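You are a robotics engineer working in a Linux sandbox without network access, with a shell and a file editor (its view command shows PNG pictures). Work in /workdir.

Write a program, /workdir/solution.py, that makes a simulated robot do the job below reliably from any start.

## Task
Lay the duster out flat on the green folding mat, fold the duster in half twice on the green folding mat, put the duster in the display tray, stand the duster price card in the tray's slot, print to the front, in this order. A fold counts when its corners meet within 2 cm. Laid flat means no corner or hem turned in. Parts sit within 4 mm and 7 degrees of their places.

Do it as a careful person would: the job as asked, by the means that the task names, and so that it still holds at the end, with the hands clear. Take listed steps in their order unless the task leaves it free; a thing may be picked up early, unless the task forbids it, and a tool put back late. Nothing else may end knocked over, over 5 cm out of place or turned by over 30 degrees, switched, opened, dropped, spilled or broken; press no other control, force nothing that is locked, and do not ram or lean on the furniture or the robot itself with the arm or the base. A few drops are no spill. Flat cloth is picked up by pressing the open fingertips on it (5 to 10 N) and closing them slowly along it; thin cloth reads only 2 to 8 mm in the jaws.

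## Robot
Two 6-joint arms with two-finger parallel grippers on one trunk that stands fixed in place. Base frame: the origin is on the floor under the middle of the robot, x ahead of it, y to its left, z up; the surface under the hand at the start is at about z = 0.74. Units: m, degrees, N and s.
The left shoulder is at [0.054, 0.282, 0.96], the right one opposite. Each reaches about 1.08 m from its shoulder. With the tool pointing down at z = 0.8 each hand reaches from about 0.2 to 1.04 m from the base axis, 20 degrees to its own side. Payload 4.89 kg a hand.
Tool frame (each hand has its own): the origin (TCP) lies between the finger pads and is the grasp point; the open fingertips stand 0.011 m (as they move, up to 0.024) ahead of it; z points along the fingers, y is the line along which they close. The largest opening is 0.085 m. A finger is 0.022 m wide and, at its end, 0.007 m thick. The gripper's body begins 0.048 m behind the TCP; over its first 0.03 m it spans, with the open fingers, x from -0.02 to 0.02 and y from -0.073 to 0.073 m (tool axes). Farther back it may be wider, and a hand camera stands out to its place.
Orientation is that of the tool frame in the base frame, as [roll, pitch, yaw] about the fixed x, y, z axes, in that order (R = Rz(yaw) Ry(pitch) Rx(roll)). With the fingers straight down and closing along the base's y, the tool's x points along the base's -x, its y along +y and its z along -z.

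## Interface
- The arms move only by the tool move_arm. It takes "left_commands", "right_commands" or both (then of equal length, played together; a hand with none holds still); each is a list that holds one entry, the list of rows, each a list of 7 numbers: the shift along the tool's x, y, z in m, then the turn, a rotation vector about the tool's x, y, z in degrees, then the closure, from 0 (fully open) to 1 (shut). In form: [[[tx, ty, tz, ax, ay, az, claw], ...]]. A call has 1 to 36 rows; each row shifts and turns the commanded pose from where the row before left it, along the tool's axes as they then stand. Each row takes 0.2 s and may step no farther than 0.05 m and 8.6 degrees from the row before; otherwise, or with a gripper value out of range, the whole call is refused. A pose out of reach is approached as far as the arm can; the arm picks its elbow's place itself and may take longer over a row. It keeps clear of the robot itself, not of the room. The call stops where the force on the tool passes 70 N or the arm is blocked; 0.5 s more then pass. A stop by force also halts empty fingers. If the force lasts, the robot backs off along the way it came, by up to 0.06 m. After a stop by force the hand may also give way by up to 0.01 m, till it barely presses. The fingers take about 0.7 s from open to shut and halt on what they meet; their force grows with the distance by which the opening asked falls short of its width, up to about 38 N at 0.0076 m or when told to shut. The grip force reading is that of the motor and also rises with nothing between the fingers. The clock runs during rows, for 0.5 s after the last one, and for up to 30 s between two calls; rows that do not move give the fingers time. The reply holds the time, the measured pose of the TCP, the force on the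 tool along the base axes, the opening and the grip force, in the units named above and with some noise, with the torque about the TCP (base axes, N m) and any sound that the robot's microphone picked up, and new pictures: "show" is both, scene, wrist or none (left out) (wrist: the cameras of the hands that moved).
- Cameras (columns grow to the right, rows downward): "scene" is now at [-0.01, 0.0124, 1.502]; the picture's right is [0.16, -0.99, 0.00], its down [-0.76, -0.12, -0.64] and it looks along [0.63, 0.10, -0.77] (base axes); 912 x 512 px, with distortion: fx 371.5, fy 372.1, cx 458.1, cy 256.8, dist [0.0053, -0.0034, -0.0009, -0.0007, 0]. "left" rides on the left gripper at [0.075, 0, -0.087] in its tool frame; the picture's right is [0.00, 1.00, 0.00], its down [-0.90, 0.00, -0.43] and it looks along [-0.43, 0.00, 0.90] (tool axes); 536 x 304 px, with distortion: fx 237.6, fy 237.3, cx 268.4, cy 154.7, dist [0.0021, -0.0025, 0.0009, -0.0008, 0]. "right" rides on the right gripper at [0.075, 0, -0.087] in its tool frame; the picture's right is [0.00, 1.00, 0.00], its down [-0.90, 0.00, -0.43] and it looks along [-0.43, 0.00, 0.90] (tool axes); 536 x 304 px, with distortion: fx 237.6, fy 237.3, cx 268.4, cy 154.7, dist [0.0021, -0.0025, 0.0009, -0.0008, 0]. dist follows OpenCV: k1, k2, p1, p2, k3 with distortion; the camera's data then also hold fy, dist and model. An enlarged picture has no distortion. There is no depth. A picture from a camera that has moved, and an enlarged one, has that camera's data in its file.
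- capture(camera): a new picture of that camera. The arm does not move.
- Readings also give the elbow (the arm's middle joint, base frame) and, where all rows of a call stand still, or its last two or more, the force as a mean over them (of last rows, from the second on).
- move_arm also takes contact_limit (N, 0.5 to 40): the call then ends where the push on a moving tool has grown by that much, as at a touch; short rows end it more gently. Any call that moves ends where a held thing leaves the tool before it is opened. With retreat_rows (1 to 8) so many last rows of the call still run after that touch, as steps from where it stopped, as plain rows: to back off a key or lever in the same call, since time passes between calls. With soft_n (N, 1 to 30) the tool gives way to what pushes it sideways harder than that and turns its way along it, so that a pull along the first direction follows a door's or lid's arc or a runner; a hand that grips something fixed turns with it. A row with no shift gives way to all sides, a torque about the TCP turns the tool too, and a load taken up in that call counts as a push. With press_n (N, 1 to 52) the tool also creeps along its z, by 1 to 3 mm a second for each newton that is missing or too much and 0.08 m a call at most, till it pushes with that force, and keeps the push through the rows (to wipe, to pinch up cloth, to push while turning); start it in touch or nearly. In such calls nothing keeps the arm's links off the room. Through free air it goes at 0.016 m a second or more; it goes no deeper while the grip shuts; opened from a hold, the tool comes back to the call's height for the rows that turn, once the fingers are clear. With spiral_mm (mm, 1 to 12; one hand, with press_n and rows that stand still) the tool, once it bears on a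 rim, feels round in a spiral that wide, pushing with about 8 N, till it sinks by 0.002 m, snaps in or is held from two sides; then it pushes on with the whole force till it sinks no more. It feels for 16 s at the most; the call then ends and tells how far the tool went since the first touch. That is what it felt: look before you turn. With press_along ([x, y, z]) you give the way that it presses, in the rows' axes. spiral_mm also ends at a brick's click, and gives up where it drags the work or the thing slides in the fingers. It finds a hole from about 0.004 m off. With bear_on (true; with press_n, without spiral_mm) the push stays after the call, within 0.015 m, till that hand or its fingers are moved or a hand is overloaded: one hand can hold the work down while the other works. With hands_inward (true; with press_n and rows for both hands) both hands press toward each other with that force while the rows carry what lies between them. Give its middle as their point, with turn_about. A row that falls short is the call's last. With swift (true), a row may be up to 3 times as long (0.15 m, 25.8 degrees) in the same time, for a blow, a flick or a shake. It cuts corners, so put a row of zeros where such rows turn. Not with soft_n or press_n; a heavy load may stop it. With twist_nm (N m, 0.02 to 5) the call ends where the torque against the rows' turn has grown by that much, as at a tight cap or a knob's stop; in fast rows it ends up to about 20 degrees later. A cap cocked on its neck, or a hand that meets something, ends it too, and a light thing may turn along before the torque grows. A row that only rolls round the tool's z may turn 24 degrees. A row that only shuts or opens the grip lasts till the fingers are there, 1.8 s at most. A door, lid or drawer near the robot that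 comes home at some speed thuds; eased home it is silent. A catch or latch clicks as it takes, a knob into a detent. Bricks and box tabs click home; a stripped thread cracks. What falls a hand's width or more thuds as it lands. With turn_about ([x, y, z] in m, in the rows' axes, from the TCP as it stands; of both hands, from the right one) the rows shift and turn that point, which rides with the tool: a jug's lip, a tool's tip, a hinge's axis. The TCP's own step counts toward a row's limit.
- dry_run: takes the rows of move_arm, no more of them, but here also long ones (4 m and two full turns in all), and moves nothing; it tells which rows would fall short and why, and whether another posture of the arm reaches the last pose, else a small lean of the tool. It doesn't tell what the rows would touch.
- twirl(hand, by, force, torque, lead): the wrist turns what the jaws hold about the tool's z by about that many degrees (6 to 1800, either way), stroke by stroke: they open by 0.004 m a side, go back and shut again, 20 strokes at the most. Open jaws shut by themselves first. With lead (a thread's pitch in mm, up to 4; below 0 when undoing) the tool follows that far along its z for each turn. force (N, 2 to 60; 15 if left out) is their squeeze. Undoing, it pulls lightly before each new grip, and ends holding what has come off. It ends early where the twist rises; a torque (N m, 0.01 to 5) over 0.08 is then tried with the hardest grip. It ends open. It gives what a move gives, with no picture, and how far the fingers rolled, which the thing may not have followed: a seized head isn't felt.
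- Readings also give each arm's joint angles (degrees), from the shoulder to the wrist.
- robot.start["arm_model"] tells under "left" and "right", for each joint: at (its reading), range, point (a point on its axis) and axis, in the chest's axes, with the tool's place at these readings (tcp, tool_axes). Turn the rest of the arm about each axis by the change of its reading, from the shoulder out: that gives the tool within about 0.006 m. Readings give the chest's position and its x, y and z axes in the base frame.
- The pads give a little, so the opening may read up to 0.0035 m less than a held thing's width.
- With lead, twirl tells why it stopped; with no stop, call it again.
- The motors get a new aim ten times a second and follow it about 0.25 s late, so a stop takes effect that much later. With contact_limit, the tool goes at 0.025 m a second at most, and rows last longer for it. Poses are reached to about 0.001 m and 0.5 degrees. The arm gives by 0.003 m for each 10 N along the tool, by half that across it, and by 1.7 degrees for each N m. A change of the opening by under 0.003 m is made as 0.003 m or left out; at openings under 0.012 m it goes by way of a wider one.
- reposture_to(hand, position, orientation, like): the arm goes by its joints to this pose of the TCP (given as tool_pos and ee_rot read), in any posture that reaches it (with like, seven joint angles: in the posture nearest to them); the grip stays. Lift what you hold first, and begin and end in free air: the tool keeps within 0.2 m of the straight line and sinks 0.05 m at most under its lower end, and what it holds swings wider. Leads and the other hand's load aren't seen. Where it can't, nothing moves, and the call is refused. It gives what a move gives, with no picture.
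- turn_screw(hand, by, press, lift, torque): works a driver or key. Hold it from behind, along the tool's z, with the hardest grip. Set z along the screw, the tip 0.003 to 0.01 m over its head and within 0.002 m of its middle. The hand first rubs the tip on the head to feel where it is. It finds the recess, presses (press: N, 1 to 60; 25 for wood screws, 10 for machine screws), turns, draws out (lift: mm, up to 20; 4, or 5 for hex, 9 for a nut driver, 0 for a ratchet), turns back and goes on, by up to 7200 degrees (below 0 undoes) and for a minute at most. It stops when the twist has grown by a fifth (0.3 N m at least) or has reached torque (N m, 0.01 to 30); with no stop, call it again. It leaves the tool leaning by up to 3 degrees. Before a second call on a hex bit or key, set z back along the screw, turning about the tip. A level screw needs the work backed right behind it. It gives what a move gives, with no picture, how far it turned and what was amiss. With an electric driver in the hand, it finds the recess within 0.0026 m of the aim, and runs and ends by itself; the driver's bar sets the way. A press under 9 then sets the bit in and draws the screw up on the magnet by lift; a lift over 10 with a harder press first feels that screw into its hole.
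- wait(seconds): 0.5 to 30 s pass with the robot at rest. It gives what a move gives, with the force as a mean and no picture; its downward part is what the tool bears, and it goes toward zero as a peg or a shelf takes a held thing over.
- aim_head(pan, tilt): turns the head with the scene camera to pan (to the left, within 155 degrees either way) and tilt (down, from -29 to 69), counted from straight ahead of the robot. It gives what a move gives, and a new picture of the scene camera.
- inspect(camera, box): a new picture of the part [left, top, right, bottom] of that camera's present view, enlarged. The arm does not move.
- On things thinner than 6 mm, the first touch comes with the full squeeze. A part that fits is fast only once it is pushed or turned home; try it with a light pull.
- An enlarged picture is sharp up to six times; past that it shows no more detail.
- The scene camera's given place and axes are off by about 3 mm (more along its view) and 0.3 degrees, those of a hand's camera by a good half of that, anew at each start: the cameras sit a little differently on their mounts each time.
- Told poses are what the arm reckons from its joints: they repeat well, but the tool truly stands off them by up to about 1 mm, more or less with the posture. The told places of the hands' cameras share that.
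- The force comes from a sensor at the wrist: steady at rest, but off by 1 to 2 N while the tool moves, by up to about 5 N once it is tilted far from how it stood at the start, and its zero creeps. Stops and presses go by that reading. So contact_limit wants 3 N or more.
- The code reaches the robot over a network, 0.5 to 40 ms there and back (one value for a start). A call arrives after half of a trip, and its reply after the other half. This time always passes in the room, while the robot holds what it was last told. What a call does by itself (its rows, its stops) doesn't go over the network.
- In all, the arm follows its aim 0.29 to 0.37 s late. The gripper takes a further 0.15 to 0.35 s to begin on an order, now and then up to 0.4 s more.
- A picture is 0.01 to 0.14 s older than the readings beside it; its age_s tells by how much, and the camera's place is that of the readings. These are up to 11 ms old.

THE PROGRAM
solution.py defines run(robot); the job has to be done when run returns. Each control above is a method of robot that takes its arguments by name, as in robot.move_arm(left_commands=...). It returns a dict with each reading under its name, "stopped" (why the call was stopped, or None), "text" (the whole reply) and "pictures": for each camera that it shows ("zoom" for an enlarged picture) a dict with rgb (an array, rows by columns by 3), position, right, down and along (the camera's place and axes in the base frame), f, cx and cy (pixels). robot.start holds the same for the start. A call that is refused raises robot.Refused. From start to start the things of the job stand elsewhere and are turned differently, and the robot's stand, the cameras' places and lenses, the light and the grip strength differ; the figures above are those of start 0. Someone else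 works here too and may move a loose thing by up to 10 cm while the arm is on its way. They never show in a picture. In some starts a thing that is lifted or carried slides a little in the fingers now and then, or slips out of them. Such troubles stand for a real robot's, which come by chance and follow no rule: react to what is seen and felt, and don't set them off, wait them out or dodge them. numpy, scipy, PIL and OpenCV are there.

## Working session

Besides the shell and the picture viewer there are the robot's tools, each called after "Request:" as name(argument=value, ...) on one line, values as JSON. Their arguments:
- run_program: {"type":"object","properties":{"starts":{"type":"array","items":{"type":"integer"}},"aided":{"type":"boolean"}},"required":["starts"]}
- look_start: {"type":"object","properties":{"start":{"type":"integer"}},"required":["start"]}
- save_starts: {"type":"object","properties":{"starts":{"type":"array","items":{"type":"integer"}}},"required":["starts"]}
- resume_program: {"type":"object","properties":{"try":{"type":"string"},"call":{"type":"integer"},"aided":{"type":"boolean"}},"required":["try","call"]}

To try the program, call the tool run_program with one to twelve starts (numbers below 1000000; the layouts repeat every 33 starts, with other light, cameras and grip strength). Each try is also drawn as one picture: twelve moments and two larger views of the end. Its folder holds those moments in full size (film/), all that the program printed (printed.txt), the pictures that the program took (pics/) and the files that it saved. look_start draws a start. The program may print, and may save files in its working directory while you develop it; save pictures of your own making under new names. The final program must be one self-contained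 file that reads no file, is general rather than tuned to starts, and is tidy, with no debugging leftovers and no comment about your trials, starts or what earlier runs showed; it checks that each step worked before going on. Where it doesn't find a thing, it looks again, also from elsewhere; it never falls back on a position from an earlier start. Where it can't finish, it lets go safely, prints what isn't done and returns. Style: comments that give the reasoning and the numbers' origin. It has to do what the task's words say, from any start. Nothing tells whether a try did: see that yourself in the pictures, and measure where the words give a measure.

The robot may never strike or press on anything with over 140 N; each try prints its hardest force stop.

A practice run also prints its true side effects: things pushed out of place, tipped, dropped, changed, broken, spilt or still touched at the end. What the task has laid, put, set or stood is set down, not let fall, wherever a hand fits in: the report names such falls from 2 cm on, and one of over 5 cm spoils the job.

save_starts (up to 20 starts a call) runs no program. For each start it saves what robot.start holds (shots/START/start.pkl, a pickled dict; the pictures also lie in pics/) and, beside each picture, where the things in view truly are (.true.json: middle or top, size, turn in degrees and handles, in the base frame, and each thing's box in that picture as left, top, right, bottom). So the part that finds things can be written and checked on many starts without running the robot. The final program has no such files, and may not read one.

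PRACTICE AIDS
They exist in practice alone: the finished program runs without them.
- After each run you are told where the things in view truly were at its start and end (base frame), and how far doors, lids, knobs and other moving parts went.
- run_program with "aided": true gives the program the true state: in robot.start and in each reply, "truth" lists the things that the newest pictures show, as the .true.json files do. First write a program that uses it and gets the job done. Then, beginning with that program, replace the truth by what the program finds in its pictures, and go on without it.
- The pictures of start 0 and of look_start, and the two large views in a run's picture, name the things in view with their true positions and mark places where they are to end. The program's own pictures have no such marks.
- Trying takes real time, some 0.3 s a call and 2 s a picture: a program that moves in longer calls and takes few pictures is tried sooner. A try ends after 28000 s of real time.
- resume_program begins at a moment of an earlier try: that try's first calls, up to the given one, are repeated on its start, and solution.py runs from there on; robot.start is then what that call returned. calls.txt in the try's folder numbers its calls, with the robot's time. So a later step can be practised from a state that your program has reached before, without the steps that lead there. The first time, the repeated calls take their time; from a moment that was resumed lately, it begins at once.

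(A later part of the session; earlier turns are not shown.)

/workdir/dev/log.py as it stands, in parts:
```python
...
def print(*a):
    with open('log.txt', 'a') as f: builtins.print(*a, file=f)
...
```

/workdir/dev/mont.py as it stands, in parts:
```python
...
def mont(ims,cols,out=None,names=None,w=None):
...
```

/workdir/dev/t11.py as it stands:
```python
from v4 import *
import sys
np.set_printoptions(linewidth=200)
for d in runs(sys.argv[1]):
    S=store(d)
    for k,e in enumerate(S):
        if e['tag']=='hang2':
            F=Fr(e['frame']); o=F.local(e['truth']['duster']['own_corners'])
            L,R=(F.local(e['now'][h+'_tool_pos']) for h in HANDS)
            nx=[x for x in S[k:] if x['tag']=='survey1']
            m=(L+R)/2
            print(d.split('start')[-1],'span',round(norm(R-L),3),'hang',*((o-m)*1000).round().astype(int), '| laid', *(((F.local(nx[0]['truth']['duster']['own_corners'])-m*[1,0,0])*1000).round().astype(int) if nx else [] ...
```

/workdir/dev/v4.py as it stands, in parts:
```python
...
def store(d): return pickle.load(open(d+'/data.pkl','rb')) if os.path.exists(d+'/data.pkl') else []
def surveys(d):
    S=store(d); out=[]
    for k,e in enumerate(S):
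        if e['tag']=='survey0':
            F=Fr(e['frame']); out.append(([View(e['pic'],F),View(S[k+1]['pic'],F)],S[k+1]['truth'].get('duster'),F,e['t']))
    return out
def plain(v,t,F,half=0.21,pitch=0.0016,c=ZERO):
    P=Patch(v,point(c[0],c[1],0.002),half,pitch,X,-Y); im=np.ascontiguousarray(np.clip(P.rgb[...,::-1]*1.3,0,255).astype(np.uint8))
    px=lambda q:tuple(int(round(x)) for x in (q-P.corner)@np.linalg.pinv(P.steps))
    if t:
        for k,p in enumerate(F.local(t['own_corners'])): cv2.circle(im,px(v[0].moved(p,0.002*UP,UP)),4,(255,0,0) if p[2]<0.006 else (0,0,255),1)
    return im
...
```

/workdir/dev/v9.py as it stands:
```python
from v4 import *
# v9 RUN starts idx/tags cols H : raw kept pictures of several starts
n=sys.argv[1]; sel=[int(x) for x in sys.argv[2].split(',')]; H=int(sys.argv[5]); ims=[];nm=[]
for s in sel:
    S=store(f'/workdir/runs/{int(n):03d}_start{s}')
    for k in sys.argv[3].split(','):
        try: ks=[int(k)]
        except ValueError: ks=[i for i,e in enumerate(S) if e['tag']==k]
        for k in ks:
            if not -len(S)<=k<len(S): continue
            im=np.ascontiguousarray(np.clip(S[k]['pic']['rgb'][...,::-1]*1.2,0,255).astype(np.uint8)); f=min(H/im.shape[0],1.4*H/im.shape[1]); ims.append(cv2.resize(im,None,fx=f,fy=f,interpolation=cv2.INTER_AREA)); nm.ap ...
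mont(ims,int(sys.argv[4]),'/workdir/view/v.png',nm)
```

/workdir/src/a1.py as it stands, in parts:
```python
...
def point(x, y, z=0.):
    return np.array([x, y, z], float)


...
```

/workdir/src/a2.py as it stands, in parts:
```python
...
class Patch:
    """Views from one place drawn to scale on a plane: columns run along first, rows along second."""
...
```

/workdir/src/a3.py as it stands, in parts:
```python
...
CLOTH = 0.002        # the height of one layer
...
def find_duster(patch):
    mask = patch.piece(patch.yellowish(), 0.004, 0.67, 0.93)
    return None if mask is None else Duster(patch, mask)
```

```bash
cd /workdir; sed -n '64,76p' runs/049_start5/calls.txt | cut -c1-260; ls runs/049_start5/film; cd dev; python3 - <<'EOF'
from v4 import *
S=store('/workdir/runs/049_start5'); Q=surveys('/workdir/runs/049_start5')
v,t,F,tt=Q[4]; d=find_duster(Patch(v,point(0,0.03,CLOTH),0.32)); print(d.ends, d.square)
ims=[plain(Q[k][0],Q[k][1],Q[k][2],half=0.3,pitch=0.0015) for k in (4,5)]; mont(ims,2,'/workdir/view/v.png',['4','5'])
EOF
```

```text
64 141.8 s inspect
65 142.1 s inspect
66 142.1 s inspect
67 146.3 s move_arm
68 147.6 s move_arm
69 153.9 s move_arm
70 155.1 s move_arm
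71 158.2 s move_arm
72 158.2 s inspect
73 158.5 s inspect
74 158.6 s inspect
75 162.2 s move_arm
76 163.8 s move_arm
00_0s.png
01_29s.png
02_48s.png
03_65s.png
04_84s.png
05_103s.png
06_122s.png
07_146s.png
08_173s.png
09_206s.png
10_250s.png
11_312s.png
[[-0.15840709 -0.21073934  0.        ]
 [ 0.1366802  -0.22460676  0.        ]
 [ 0.12755558  0.06659621  0.        ]
 [-0.18146116  0.04166993  0.        ]] Thing(at=array([-0.01331273, -0.10118325,  0.        ]), turn=np.float64(4.0))
```

View /workdir/view/v.png

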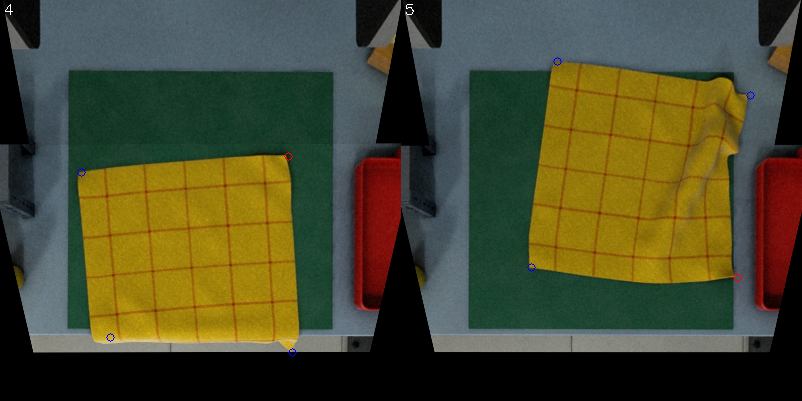

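Request:
run_program(starts=[0,2,3,26,32,33,66,99,5,165,27,231], aided=true)

```text
start 0: the program ran to its end; ended at 236 s after 110 calls; force stops 0; side effects: none; picture: runs/050_start0/film.png
truly, at the start (base frame, m): duster middle [0.859, 0.192, 0.759], its own corners [[0.842, 0.275, 0.743], [0.771, 0.186, 0.743], [0.803, 0.039, 0.743], [0.993, 0.248, 0.743]], 41% lying open; green folding mat top [0.776, 0.206, 0.742], turned -135.0 degrees; tray top [0.497, 0.005, 0.744], turned -135.0 degrees; duster price card middle [0.64, -0.088, 0.782], turned -139.0 degrees; card stand middle [0.641, -0.089, 0.752], turned -139.0 degrees; display tray middle [0.502, 0.001, 0.765], turned -135.0 degrees
truly, at the end (base frame, m): duster middle [0.492, 0.014, 0.748], its own corners [[0.6, 0.003, 0.745], [0.598, 0.0, 0.75], [0.598, 0.013, 0.753], [0.583, 0.024, 0.745]], 28% lying open; green folding mat top [0.776, 0.206, 0.742], turned -135.0 degrees; tray top [0.497, 0.005, 0.744], turned -135.0 degrees; duster price card middle [0.63, -0.1, 0.782], turned -139.0 degrees; display tray middle [0.501, 0.001, 0.765], turned -135.0 degrees; card stand middle [0.631, -0.098, 0.752], turned -139.0 degrees

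start 2: the program ran to its end; ended at 211 s after 95 calls; force stops 0; side effects: none; picture: runs/050_start2/film.png
truly, at the start (base frame, m): duster middle [0.822, 0.109, 0.759], its own corners [[0.817, 0.201, 0.743], [0.739, 0.115, 0.743], [0.775, -0.041, 0.743], [0.933, 0.146, 0.743]], 40% lying open; green folding mat top [0.741, 0.171, 0.742], turned -135.0 degrees; tray top [0.462, -0.03, 0.744], turned -135.0 degrees; duster price card middle [0.655, -0.168, 0.782], turned -154.0 degrees; card stand middle [0.656, -0.169, 0.752], turned -154.0 degrees; display tray middle [0.466, -0.035, 0.765], turned -135.0 degrees; travel bottle middle [0.858, 0.457, 0.793], turned -163.0 degrees; price ticket middle [0.946, 0.412, 0.808], turned -135.0 degrees; travel bottle middle [0.9, 0.521, 0.793], turned -150.0 degrees
truly, at the end (base frame, m): duster middle [0.625, 0.157, 0.749], its own corners [[0.731, 0.154, 0.743], [0.731, 0.154, 0.746], [0.724, 0.175, 0.766], [0.683, 0.183, 0.756]], 28% lying open; green folding mat top [0.741, 0.171, 0.742], turned -135.0 degrees; tray top [0.462, -0.031, 0.744], turned -135.0 degrees; duster price card middle [0.655, -0.168, 0.782], turned -154.0 degrees; display tray middle [0.466, -0.035, 0.765], turned -135.0 degrees

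start 3: the program ran to its end; ended at 227 s after 112 calls; force stops 0; side effects: none; picture: runs/050_start3/film.png
truly, at the start (base frame, m): duster middle [0.828, 0.201, 0.758], its own corners [[0.81, 0.28, 0.743], [0.762, 0.182, 0.743], [0.777, 0.057, 0.743], [0.955, 0.217, 0.743]], 39% lying open; green folding mat top [0.741, 0.242, 0.742], turned -135.0 degrees; tray top [0.462, 0.04, 0.744], turned -135.0 degrees; duster price card middle [0.711, -0.144, 0.782], turned -156.0 degrees; card stand middle [0.711, -0.145, 0.752], turned -156.0 degrees; travel bottle middle [0.858, 0.528, 0.793], turned -163.0 degrees; travel bottle middle [0.9, 0.592, 0.793], turned -150.0 degrees; price ticket middle [0.946, 0.483, 0.808], turned -135.0 degrees; display tray middle [0.466, 0.036, 0.765], turned -135.0 degrees; travel bottle middle [0.964, 0.634, 0.793], turned -95.0 degrees; price ticket middle [1.007, 0.543, 0.808], turned -135.0 degrees
truly, at the end (base frame, m): duster middle [0.458, 0.045, 0.748], its own corners [[0.565, 0.046, 0.746], [0.566, 0.044, 0.752], [0.559, 0.045, 0.759], [0.557, 0.048, 0.745]], 28% lying open; green folding mat top [0.741, 0.242, 0.742], turned -135.0 degrees; tray top [0.461, 0.041, 0.744], turned -135.0 degrees; duster price card middle [0.711, -0.144, 0.782], turned -156.0 degrees; display tray middle [0.465, 0.037, 0.765], turned -135.0 degrees

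start 26: the program ran to its end; ended at 266 s after 113 calls; force stops 0; side effects: none; picture: runs/050_start26/film.png
truly, at the start (base frame, m): duster middle [0.755, 0.239, 0.761], its own corners [[0.753, 0.333, 0.743], [0.669, 0.209, 0.743], [0.69, 0.142, 0.743], [0.894, 0.255, 0.743]], 37% lying open; green folding mat top [0.741, 0.313, 0.742], turned -135.0 degrees; tray top [0.462, 0.111, 0.744], turned -135.0 degrees; duster price card middle [0.616, -0.026, 0.782], turned -139.0 degrees; card stand middle [0.616, -0.026, 0.752], turned -139.0 degrees; display tray middle [0.466, 0.107, 0.765], turned -135.0 degrees; travel bottle middle [0.858, 0.599, 0.793], turned -163.0 degrees; travel bottle middle [0.9, 0.663, 0.793], turned -150.0 degrees; price ticket middle [0.946, 0.553, 0.808], turned -135.0 degrees
truly, at the end (base frame, m): duster middle [0.621, 0.3, 0.748], its own corners [[0.722, 0.31, 0.743], [0.723, 0.282, 0.744], [0.73, 0.287, 0.746], [0.721, 0.311, 0.745]], 27% lying open; green folding mat top [0.741, 0.313, 0.742], turned -135.0 degrees; tray top [0.462, 0.111, 0.744], turned -135.0 degrees; duster price card middle [0.616, -0.026, 0.782], turned -139.0 degrees; display tray middle [0.466, 0.107, 0.765], turned -135.0 degrees

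start 32: the program ran to its end; ended at 238 s after 112 calls; force stops 0; side effects: none; picture: runs/050_start32/film.png
truly, at the start (base frame, m): duster middle [0.787, 0.13, 0.758], its own corners [[0.769, 0.211, 0.743], [0.7, 0.126, 0.743], [0.737, -0.011, 0.77], [0.886, 0.164, 0.743]], 37% lying open; green folding mat top [0.741, 0.171, 0.742], turned -135.0 degrees; tray top [0.462, -0.03, 0.744], turned -135.0 degrees; duster price card middle [0.65, -0.166, 0.782], turned -146.0 degrees; card stand middle [0.651, -0.167, 0.752], turned -146.0 degrees; display tray middle [0.466, -0.035, 0.765], turned -135.0 degrees; travel bottle middle [0.858, 0.457, 0.793], turned -163.0 degrees; price ticket middle [0.946, 0.412, 0.808], turned -135.0 degrees; travel bottle middle [0.9, 0.521, 0.793], turned -150.0 degrees; price ticket middle [1.007, 0.473, 0.808], turned -135.0 degrees
truly, at the end (base frame, m): duster middle [0.459, -0.017, 0.748], its own corners [[0.566, -0.02, 0.746], [0.565, -0.022, 0.75], [0.563, -0.016, 0.751], [0.559, -0.012, 0.745]], 27% lying open; green folding mat top [0.741, 0.171, 0.742], turned -135.0 degrees; tray top [0.46, -0.029, 0.744], turned -135.0 degrees; duster price card middle [0.65, -0.166, 0.782], turned -146.0 degrees; display tray middle [0.465, -0.033, 0.765], turned -135.0 degrees

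start 33: the program ran to its end; ended at 241 s after 110 calls; force stops 0; side effects: none; picture: runs/050_start33/film.png
truly, at the start (base frame, m): duster middle [0.859, 0.192, 0.759], its own corners [[0.842, 0.275, 0.743], [0.771, 0.186, 0.743], [0.803, 0.039, 0.743], [0.993, 0.248, 0.743]], 41% lying open; green folding mat top [0.776, 0.206, 0.742], turned -135.0 degrees; tray top [0.497, 0.005, 0.744], turned -135.0 degrees; duster price card middle [0.64, -0.088, 0.782], turned -139.0 degrees; card stand middle [0.641, -0.089, 0.752], turned -139.0 degrees; travel bottle middle [0.893, 0.493, 0.793], turned -163.0 degrees; display tray middle [0.502, 0.001, 0.765], turned -135.0 degrees; price ticket middle [0.981, 0.447, 0.808], turned -135.0 degrees; travel bottle middle [0.936, 0.556, 0.793], turned -150.0 degrees
truly, at the end (base frame, m): duster middle [0.488, 0.016, 0.749], its own corners [[0.593, 0.004, 0.745], [0.596, 0.007, 0.747], [0.593, 0.021, 0.747], [0.57, 0.042, 0.745]], 27% lying open; green folding mat top [0.776, 0.206, 0.742], turned -135.0 degrees; tray top [0.494, 0.008, 0.744], turned -135.0 degrees; duster price card middle [0.63, -0.1, 0.782], turned -140.0 degrees; display tray middle [0.499, 0.004, 0.765], turned -135.0 degrees; card stand middle [0.63, -0.099, 0.752], turned -140.0 degrees

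start 66: the program ran to its end; ended at 199 s after 88 calls; force stops 0; side effects: none; picture: runs/050_start66/film.png
truly, at the start (base frame, m): duster middle [0.859, 0.192, 0.759], its own corners [[0.842, 0.275, 0.743], [0.771, 0.186, 0.743], [0.803, 0.039, 0.743], [0.993, 0.248, 0.743]], 41% lying open; green folding mat top [0.776, 0.206, 0.742], turned -135.0 degrees; tray top [0.497, 0.005, 0.744], turned -135.0 degrees; duster price card middle [0.64, -0.088, 0.782], turned -139.0 degrees; card stand middle [0.641, -0.089, 0.752], turned -139.0 degrees; display tray middle [0.502, 0.001, 0.765], turned -135.0 degrees; travel bottle middle [0.893, 0.493, 0.793], turned -163.0 degrees; price ticket middle [0.981, 0.447, 0.808], turned -135.0 degrees
truly, at the end (base frame, m): duster middle [0.744, 0.091, 0.766], its own corners [[0.684, 0.138, 0.743], [0.694, 0.101, 0.743], [0.778, 0.124, 0.747], [0.728, 0.141, 0.743]], 18% lying open; green folding mat top [0.776, 0.206, 0.742], turned -135.0 degrees; tray top [0.497, 0.005, 0.744], turned -135.0 degrees; duster price card middle [0.63, -0.101, 0.782], turned -140.0 degrees; display tray middle [0.502, 0.001, 0.765], turned -135.0 degrees; card stand middle [0.63, -0.099, 0.752], turned -140.0 degrees

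start 99: the program ran to its end; ended at 245 s after 109 calls; force stops 0; side effects: none; picture: runs/050_start99/film.png
truly, at the start (base frame, m): duster middle [0.859, 0.192, 0.759], its own corners [[0.842, 0.275, 0.743], [0.771, 0.186, 0.743], [0.803, 0.039, 0.743], [0.993, 0.248, 0.743]], 41% lying open; green folding mat top [0.776, 0.206, 0.742], turned -135.0 degrees; tray top [0.497, 0.005, 0.744], turned -135.0 degrees; duster price card middle [0.64, -0.088, 0.782], turned -139.0 degrees; card stand middle [0.641, -0.089, 0.752], turned -139.0 degrees; display tray middle [0.502, 0.001, 0.765], turned -135.0 degrees
truly, at the end (base frame, m): duster middle [0.487, 0.013, 0.75], its own corners [[0.59, -0.008, 0.745], [0.591, -0.014, 0.747], [0.593, 0.018, 0.754], [0.564, 0.03, 0.751]], 27% lying open; green folding mat top [0.776, 0.206, 0.742], turned -135.0 degrees; tray top [0.494, 0.008, 0.744], turned -135.0 degrees; duster price card middle [0.629, -0.102, 0.782], turned -140.0 degrees; display tray middle [0.499, 0.003, 0.765], turned -135.0 degrees; card stand middle [0.629, -0.099, 0.752], turned -140.0 degrees

start 5: the program ran to its end; ended at 214 s after 104 calls; force stops 0; side effects: none; picture: runs/050_start5/film.png
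truly, at the start (base frame, m): duster middle [0.819, 0.295, 0.759], its own corners [[0.809, 0.38, 0.743], [0.731, 0.296, 0.743], [0.758, 0.161, 0.743], [0.937, 0.325, 0.743]], 41% lying open; green folding mat top [0.741, 0.313, 0.742], turned -135.0 degrees; tray top [0.462, 0.111, 0.744], turned -135.0 degrees; duster price card middle [0.662, -0.053, 0.782], turned -164.0 degrees; card stand middle [0.662, -0.054, 0.752], turned -164.0 degrees; display tray middle [0.466, 0.107, 0.765], turned -135.0 degrees; travel bottle middle [0.858, 0.599, 0.793], turned -163.0 degrees; price ticket middle [0.946, 0.553, 0.808], turned -135.0 degrees; travel bottle middle [0.9, 0.663, 0.793], turned -150.0 degrees
truly, at the end (base frame, m): duster middle [0.594, 0.36, 0.746], its own corners [[0.697, 0.371, 0.754], [0.699, 0.367, 0.761], [0.689, 0.371, 0.769], [0.661, 0.389, 0.743]], 27% lying open; green folding mat top [0.741, 0.313, 0.742], turned -135.0 degrees; tray top [0.462, 0.111, 0.744], turned -135.0 degrees; duster price card middle [0.662, -0.053, 0.782], turned -164.0 degrees; display tray middle [0.466, 0.106, 0.765], turned -135.0 degrees

start 165: the program ran to its end; ended at 248 s after 115 calls; force stops 0; side effects: none; picture: runs/050_start165/film.png
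truly, at the start (base frame, m): duster middle [0.859, 0.192, 0.759], its own corners [[0.842, 0.275, 0.743], [0.771, 0.186, 0.743], [0.803, 0.039, 0.743], [0.993, 0.248, 0.743]], 41% lying open; green folding mat top [0.776, 0.206, 0.742], turned -135.0 degrees; tray top [0.497, 0.005, 0.744], turned -135.0 degrees; duster price card middle [0.64, -0.088, 0.782], turned -139.0 degrees; card stand middle [0.641, -0.089, 0.752], turned -139.0 degrees; display tray middle [0.502, 0.001, 0.765], turned -135.0 degrees; travel bottle middle [0.893, 0.493, 0.793], turned -163.0 degrees; price ticket middle [0.981, 0.447, 0.808], turned -135.0 degrees; travel bottle middle [0.936, 0.556, 0.793], turned -150.0 degrees
truly, at the end (base frame, m): duster middle [0.736, 0.185, 0.764], its own corners [[0.803, 0.243, 0.745], [0.807, 0.231, 0.745], [0.829, 0.212, 0.743], [0.797, 0.233, 0.743]], 21% lying open; green folding mat top [0.776, 0.206, 0.742], turned -135.0 degrees; tray top [0.497, 0.005, 0.744], turned -135.0 degrees; duster price card middle [0.63, -0.1, 0.782], turned -139.0 degrees; display tray middle [0.502, 0.001, 0.765], turned -135.0 degrees; card stand middle [0.63, -0.098, 0.752], turned -139.0 degrees

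start 27: the program ran to its end; ended at 228 s after 108 calls; force stops 0; side effects: none; picture: runs/050_start27/film.png
truly, at the start (base frame, m): duster middle [0.75, 0.107, 0.76], its own corners [[0.756, 0.193, 0.743], [0.657, 0.126, 0.743], [0.668, 0.005, 0.743], [0.885, 0.084, 0.743]], 40% lying open; green folding mat top [0.741, 0.171, 0.742], turned -135.0 degrees; tray top [0.462, -0.03, 0.744], turned -135.0 degrees; duster price card middle [0.633, -0.136, 0.782], turned -101.0 degrees; card stand middle [0.634, -0.136, 0.752], turned -101.0 degrees; travel bottle middle [0.858, 0.457, 0.793], turned -163.0 degrees; display tray middle [0.466, -0.035, 0.765], turned -135.0 degrees; price ticket middle [0.946, 0.412, 0.808], turned -135.0 degrees; travel bottle middle [0.9, 0.521, 0.793], turned -150.0 degrees
truly, at the end (base frame, m): duster middle [0.709, 0.044, 0.763], its own corners [[0.706, 0.139, 0.743], [0.631, 0.103, 0.743], [0.676, 0.082, 0.747], [0.708, 0.097, 0.748]], 21% lying open; green folding mat top [0.741, 0.171, 0.742], turned -135.0 degrees; tray top [0.462, -0.031, 0.744], turned -135.0 degrees; duster price card middle [0.624, -0.134, 0.782], turned -94.0 degrees; display tray middle [0.466, -0.035, 0.765], turned -135.0 degrees

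start 231: the program ran to its end; ended at 250 s after 107 calls; force stops 0; side effects: none; picture: runs/050_start231/film.png
truly, at the start (base frame, m): duster middle [0.859, 0.192, 0.759], its own corners [[0.842, 0.275, 0.743], [0.771, 0.186, 0.743], [0.803, 0.039, 0.743], [0.993, 0.248, 0.743]], 41% lying open; green folding mat top [0.776, 0.206, 0.742], turned -135.0 degrees; tray top [0.497, 0.005, 0.744], turned -135.0 degrees; duster price card middle [0.64, -0.088, 0.782], turned -139.0 degrees; travel bottle middle [0.893, 0.493, 0.793], turned -163.0 degrees; card stand middle [0.641, -0.089, 0.752], turned -139.0 degrees; price ticket middle [0.981, 0.447, 0.808], turned -135.0 degrees; travel bottle middle [0.936, 0.556, 0.793], turned -150.0 degrees; display tray middle [0.502, 0.001, 0.765], turned -135.0 degrees; price ticket middle [1.042, 0.508, 0.808], turned -135.0 degrees; travel bottle middle [0.999, 0.599, 0.793], turned -95.0 degrees
truly, at the end (base frame, m): duster middle [0.747, 0.221, 0.762], its own corners [[0.795, 0.248, 0.744], [0.806, 0.236, 0.744], [0.813, 0.226, 0.743], [0.791, 0.252, 0.743]], 21% lying open; green folding mat top [0.776, 0.206, 0.742], turned -135.0 degrees; tray top [0.497, 0.005, 0.744], turned -135.0 degrees; duster price card middle [0.63, -0.101, 0.782], turned -140.0 degrees; display tray middle [0.502, 0.0, 0.765], turned -135.0 degrees; card stand middle [0.63, -0.099, 0.752], turned -140.0 degrees
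```

```bash
cd /workdir; python3 dev/sm.py 050; python3 dev/t11.py 050;  for s in 0 32 5 2 33 165 3 66 27 26 99 231; do echo -n "== $s "; sed -n '/STEP 1/,/SURVEY/p' runs/050_start$s/log.txt | grep -E 'squeeze|taut|offset|REACH' | cut -c1-70 | tr '\n' '|' ; echo; done
```

```text
0: variant280.00830 0:N/0.38 UP 1:N/0.92 OFF0 2:N/0.81 PULL 3:0/1.0 STEP0 4:1/0.51[4,9] STEP1 5:2/0.25<59> STEP2 TRAY:2/0.26<29> END t 235.5 real 1032

2: variant280.01330 0:N/0.37 UP 1:N/0.85 OFF0 2:N/0.81 PULL 3:0/1.0 STEP0 4:1/0.5[2,3] STEP1 5:N/0.26<58> END t 210.8 real 839

3: variant280.01830 0:N/0.37 UP 1:N/0.86 OFF0 2:N/0.79 PULL 3:0/0.98 STEP0 4:1/0.5[5,6] STEP1 5:2/0.25<19> STEP2 TRAY:2/0.25<14> END t 227.0 real 933

5: variant280.00840 0:N/0.39 UP 1:N/0.75 OFF0 2:N/0.81 PULL 3:0/0.99 STEP0 4:1/0.5[12,16] STEP1 5:2/0.26<43> STEP2 !the duster slipped from the fingers! 6:2/0.25<47> END t 213.2 real 798

26: variant400.01330 0:N/0.35 UP 1:N/0.77 OFF0 2:N/0.77 PULL 3:N/0.97 OFF1 4:N/0.85 PULL 5:0/0.99 STEP0 6:1/0.5[3,6] STEP1 7:N/0.27<29> END t 265.6 real 1040

27: variant280.01840 0:N/0.38 UP 1:N/0.82 OFF0 2:N/0.77 PULL 3:N/0.94 OFF1 4:N/0.82 PULL 5:0/1.0 STEP0 6:1/0.51[6,10] STEP1 !the duster slipped from the fingers! 7:N/0.21[83,50,35,42] END t 227.8 real 857

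32: variant280.00810 0:N/0.38 UP 1:N/0.82 OFF0 2:N/0.82 PULL 3:0/1.01 STEP0 4:1/0.51[4,4] STEP1 5:2/0.26<16> STEP2 TRAY:2/0.25<13> END t 237.8 real 1039

33: variant280.01310 0:N/0.39 UP 1:N/0.93 OFF0 2:N/0.81 PULL 3:0/0.99 STEP0 4:1/0.5[2,3] STEP1 5:2/0.26<32> STEP2 TRAY:2/0.26<44> END t 240.7 real 1039

66: variant280.01810 0:N/0.38 UP 1:N/0.89 OFF0 2:N/0.79 PULL 3:0/0.99 STEP0 4:1/0.49[2,3] STEP1 !the duster slipped from the fingers! 5:N/0.18[38,87,53,44] END t 199.0 real 795

99: variant400.01310 0:N/0.38 UP 1:N/0.87 OFF0 2:N/0.8 PULL 3:0/0.99 STEP0 4:1/0.5[4,6] STEP1 5:2/0.26<44> STEP2 TRAY:N/0.27<52> END t 244.6 real 1064

165: variant280.01340 0:N/0.38 UP 1:N/0.86 OFF0 2:N/0.8 PULL 3:0/0.99 STEP0 4:1/0.5[3,4] STEP1 5:2/0.26<18> STEP2 !the duster slipped from the fingers! 6:N/0.21<41> END t 247.9 real 1043

231: variant400.01340 0:N/0.39 UP 1:N/0.87 OFF0 2:N/0.81 PULL 3:0/1.0 STEP0 4:1/0.5[3,4] STEP1 5:2/0.26<19> STEP2 !the duster slipped from the fingers! 6:N/0.2<34> END t 249.6 real 1066

0 span 0.149 hang [ -77  -12 -158] [ -65    0 -157] [ -77    7 -142] [ -77  -31 -128] | laid [-80   3   1] [-77   4   8] [-81  -3  18] [-57 -51   1]
2 span 0.158 hang [ -77   13 -158] [ -76   28 -154] [ -92   24 -128] [ -82  -20 -128] | laid [-73   6   1] [-73   6   4] [-83 -14  24] [-60 -49  14]
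3 span 0.148 hang [ -79  -12 -155] [ -72   15 -158] [ -62   14 -157] [ -62   -8 -157] | laid [-71  11   3] [-72  11   9] [-55  13  11] [-67   6   1]
5 span 0.159 hang [ -69   -5 -164] [ -72   14 -164] [ -77   31 -146] [ -68  -19 -144] | laid [-66  16   1] [-66  20   5] [-74   5  15] [-53 -20   1]
26 span 0.156 hang [ -78   -3 -140] [ -66    1 -155] [ -71   18 -156] [ -82   18 -128] | laid [-75  -9   1] [-56  11   2] [-64  13   4] [-75 -11   3]
32 span 0.159 hang [ -75    1 -163] [ -70   32 -156] [ -76   34 -147] [ -76   -7 -148] | laid [-74  12   4] [-72  12   6] [-73   6   7] [-78  -2   1]
33 span 0.156 hang [ -69    1 -168] [ -64   21 -165] [ -79   23 -148] [ -78  -12 -139] | laid [-67  15   1] [-69  15   4] [-76   2   6] [-78 -15   1]
99 span 0.157 hang [ -74   -9 -157] [ -72    8 -156] [ -84   12 -142] [ -80  -26 -131] | laid [-77   0   1] [-77   0   3] [-85 -10   9] [-64 -42   7]
165 span 0.158 hang [ -76   -2 -163] [ -73   21 -159] [ -78   25 -152] [ -74  -30 -146] | laid [-69  13   5] [-68  13   7] [-69   6  11] [-75  -2   1]
231 span 0.157 hang [ -70   -1 -164] [ -67   13 -163] [ -73   16 -153] [ -71  -10 -151] | laid [-66  15   3] [-64  14   6] [-67   7   7] [-72  -2   1]
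== 0   offset [ 1 -2] 0.002| squeeze [0.0031]| squeeze [0.0056, 0.0031]| taut -0.1 0.128:-0.1 0.136:1.1|
== 32   offset [-1  1] 0.001| squeeze [0.0032]| squeeze [0.004, 0.0032]| taut -0.4 0.144:0.3|
== 5   offset [ 4 -1] 0.003| squeeze [0.004]| squeeze [0.0036, 0.004]| taut 0.1 0.144:0.7|
== 2   offset [1 2] 0.001| squeeze [0.0029]| squeeze [0.0035, 0.0029]| taut 0.1 0.145:2.6 0.143:0.9|
== 33   offset [ 3 -1] 0.001| squeeze [0.0028]| squeeze [0.0048, 0.0028]| taut -0.0 0.143:2.9 0.141:0.8|
== 165   offset [6 2] 0.001| squeeze [0.0032]| squeeze [0.0065, 0.0032]| taut 0.3 0.145:1.1|
== 3   offset [-1  0] 0.002| squeeze [0.0039]| squeeze [0.0023, 0.002]| taut 0.1 0.127:0.1 0.136:2.7 0.135:1.5|
== 66   offset [1 1] 0.001| squeeze [0.002]| squeeze [0.0, 0.002]|
== 27   offset [ 4 -1] 0.002| squeeze [0.0021]| squeeze [0.0, 0.0021]|
== 26   offset [6 2] 0.0| squeeze [0.0029]| squeeze [0.0035, 0.0029]| taut -0.4 0.143:2.3 0.142:1.0|
== 99   offset [ 5 -1] 0.001| squeeze [0.0032]| squeeze [0.0039, 0.0032]| taut 0.5 0.143:2.4|
== 231   offset [5 4] 0.001| squeeze [0.0028]| squeeze [0.0036, 0.0028]| taut 0.3 0.144:1.7|
```

```bash
cd /workdir; for s in 5 165 231 3 32 0 33 99; do echo -n "== $s "; sed -n '/STEP 2/,/Setback/p' runs/050_start$s/log.txt | grep -E 'squeeze|held|offset|REACH|MOVE|stance' | cut -c1-90 | tr '\n' '|' ; echo; grep -h GAP runs/050_start$s/log.txt | head -1 | sed -E 's/.*open/open/'; done; python3 dev/v9.py 050 5,165,231,3,32,0 scooped 4 260
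```

```text
== 5  stance ('left', 182, array([13., 38.])) ('right', -178, array([-15.,  38.]))|  offset [ 0 -2] 0.001|  offset [ 2 -1] 0.002| squeeze [0.0028, 0.0] [-1.061  0.495  6.7  ] [ 0.778 -0.636 -1.6  ]|
open 0.27 top 23 true [ 6 20 36 38] GAP 43 [-1 11  1] [ 12 -25   1] [-1 15  5] [-9  0 15]
== 165  stance ('left', 181, array([14., 38.])) ('right', -179, array([-14.,  38.]))|  offset [ 2 -1] 0.001|  offset [3 2] 0.002| squeeze [0.0036, 0.0013] [ 3.394 -0.     8.3  ] [-0.778 -0.354  0.5  ]|
open 0.26 top 12 true [ 2  8 14 17] GAP 18 [ -5 -10   1] [1 6 5] [2 6 7] [ 1 -1 11]
== 231  stance ('left', 181, array([13., 38.])) ('right', -179, array([-15.,  38.]))|  offset [0 2] 0.001|  offset [1 4] 0.002| squeeze [0.0045, 0.0] [ 1.626 -2.475 11.6  ] [-1.697 -0.424 -3.   ]|
open 0.27 top 16 true [ 4  8 12 18] GAP 19 [ -5 -11   1] [1 6 3] [3 6 6] [ 0 -1  7]
== 3  stance ('left', 183, array([12., 39.])) ('right', -177, array([-16.,  37.]))|  offset [-2 -1] 0.002|  offset [-8  0] 0.009| squeeze [0.0051, 0.0035] [ 1.697 -3.253  4.7  ] [ 1.273 -2.97   3.7  ]| held [0.0043, 0.0023] [0.212 0.919 1.3  ]|
open 0.27 top 21 true [ 6 18 17  7] GAP 19 [ 0 -4  1] [-5  1  3] [-6  0  9] [12  2 11]
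== 32  stance ('left', 182, array([13., 38.])) ('right', -178, array([-15.,  38.]))|  offset [-3  3] 0.002|  offset [-9  1] 0.006| squeeze [0.0044, 0.0032] [-1.626 -2.899  5.7  ] [-0.99  -3.253  4.6  ]| held [0.0036, 0.0032] [-0.354  3.323 -0.5  ]|
open 0.27 top 18 true [ 3  6 11 14] GAP 16 [-4 -9  1] [0 5 4] [2 5 6] [ 1 -1  7]
== 0  stance ('left', 185, array([11., 39.])) ('right', -175, array([-17.,  37.]))|  offset [-5 -1] 0.002|  offset [-4 -1] 0.002| squeeze [0.0036, 0.0039] [-0.212 -2.192  9.1  ] [-0.919 -0.636  5.3  ]| held [0.0025, 0.0039] [ 1.768 -0.778  0.2  ]|
open 0.26 top 22 true [ 8 13 56 59] GAP 59 [-7 15  1] [ 17 -39   1] [-3 16  8] [-7  9 18]
== 33  stance ('left', 183, array([12., 39.])) ('right', -177, array([-16.,  37.]))|  offset [1 1] 0.003|  offset [-7 -2] 0.017| squeeze [0.0036, 0.0036] [-0.636 -5.445  7.6  ] [-1.273 -2.687  3.5  ]| held [0.0024, 0.0032] [0.849 0.283 1.2  ]|
open 0.26 top 25 true [ 3 15 18 32] GAP 32 [ 5 11  1] [ -5 -20   1] [ 4 11  4] [-3 -2  6]
== 99  stance ('left', 187, array([ 9., 39.])) ('right', -173, array([-18.,  36.]))|  offset [-2  0] 0.003|  offset [-5 -1] 0.005| squeeze [0.0039, 0.0037] [ 2.687 -1.131  3.8  ] [-0.99  -2.263  2.   ]| held [0.0028, 0.0032] [ 0.495  0.919 -0.4  ]|
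open 0.26 top 33 true [ 2 14 38 44] GAP 44 [-1 13  1] [-1 13  3] [ 11 -29   7] [-9  3  9]
```

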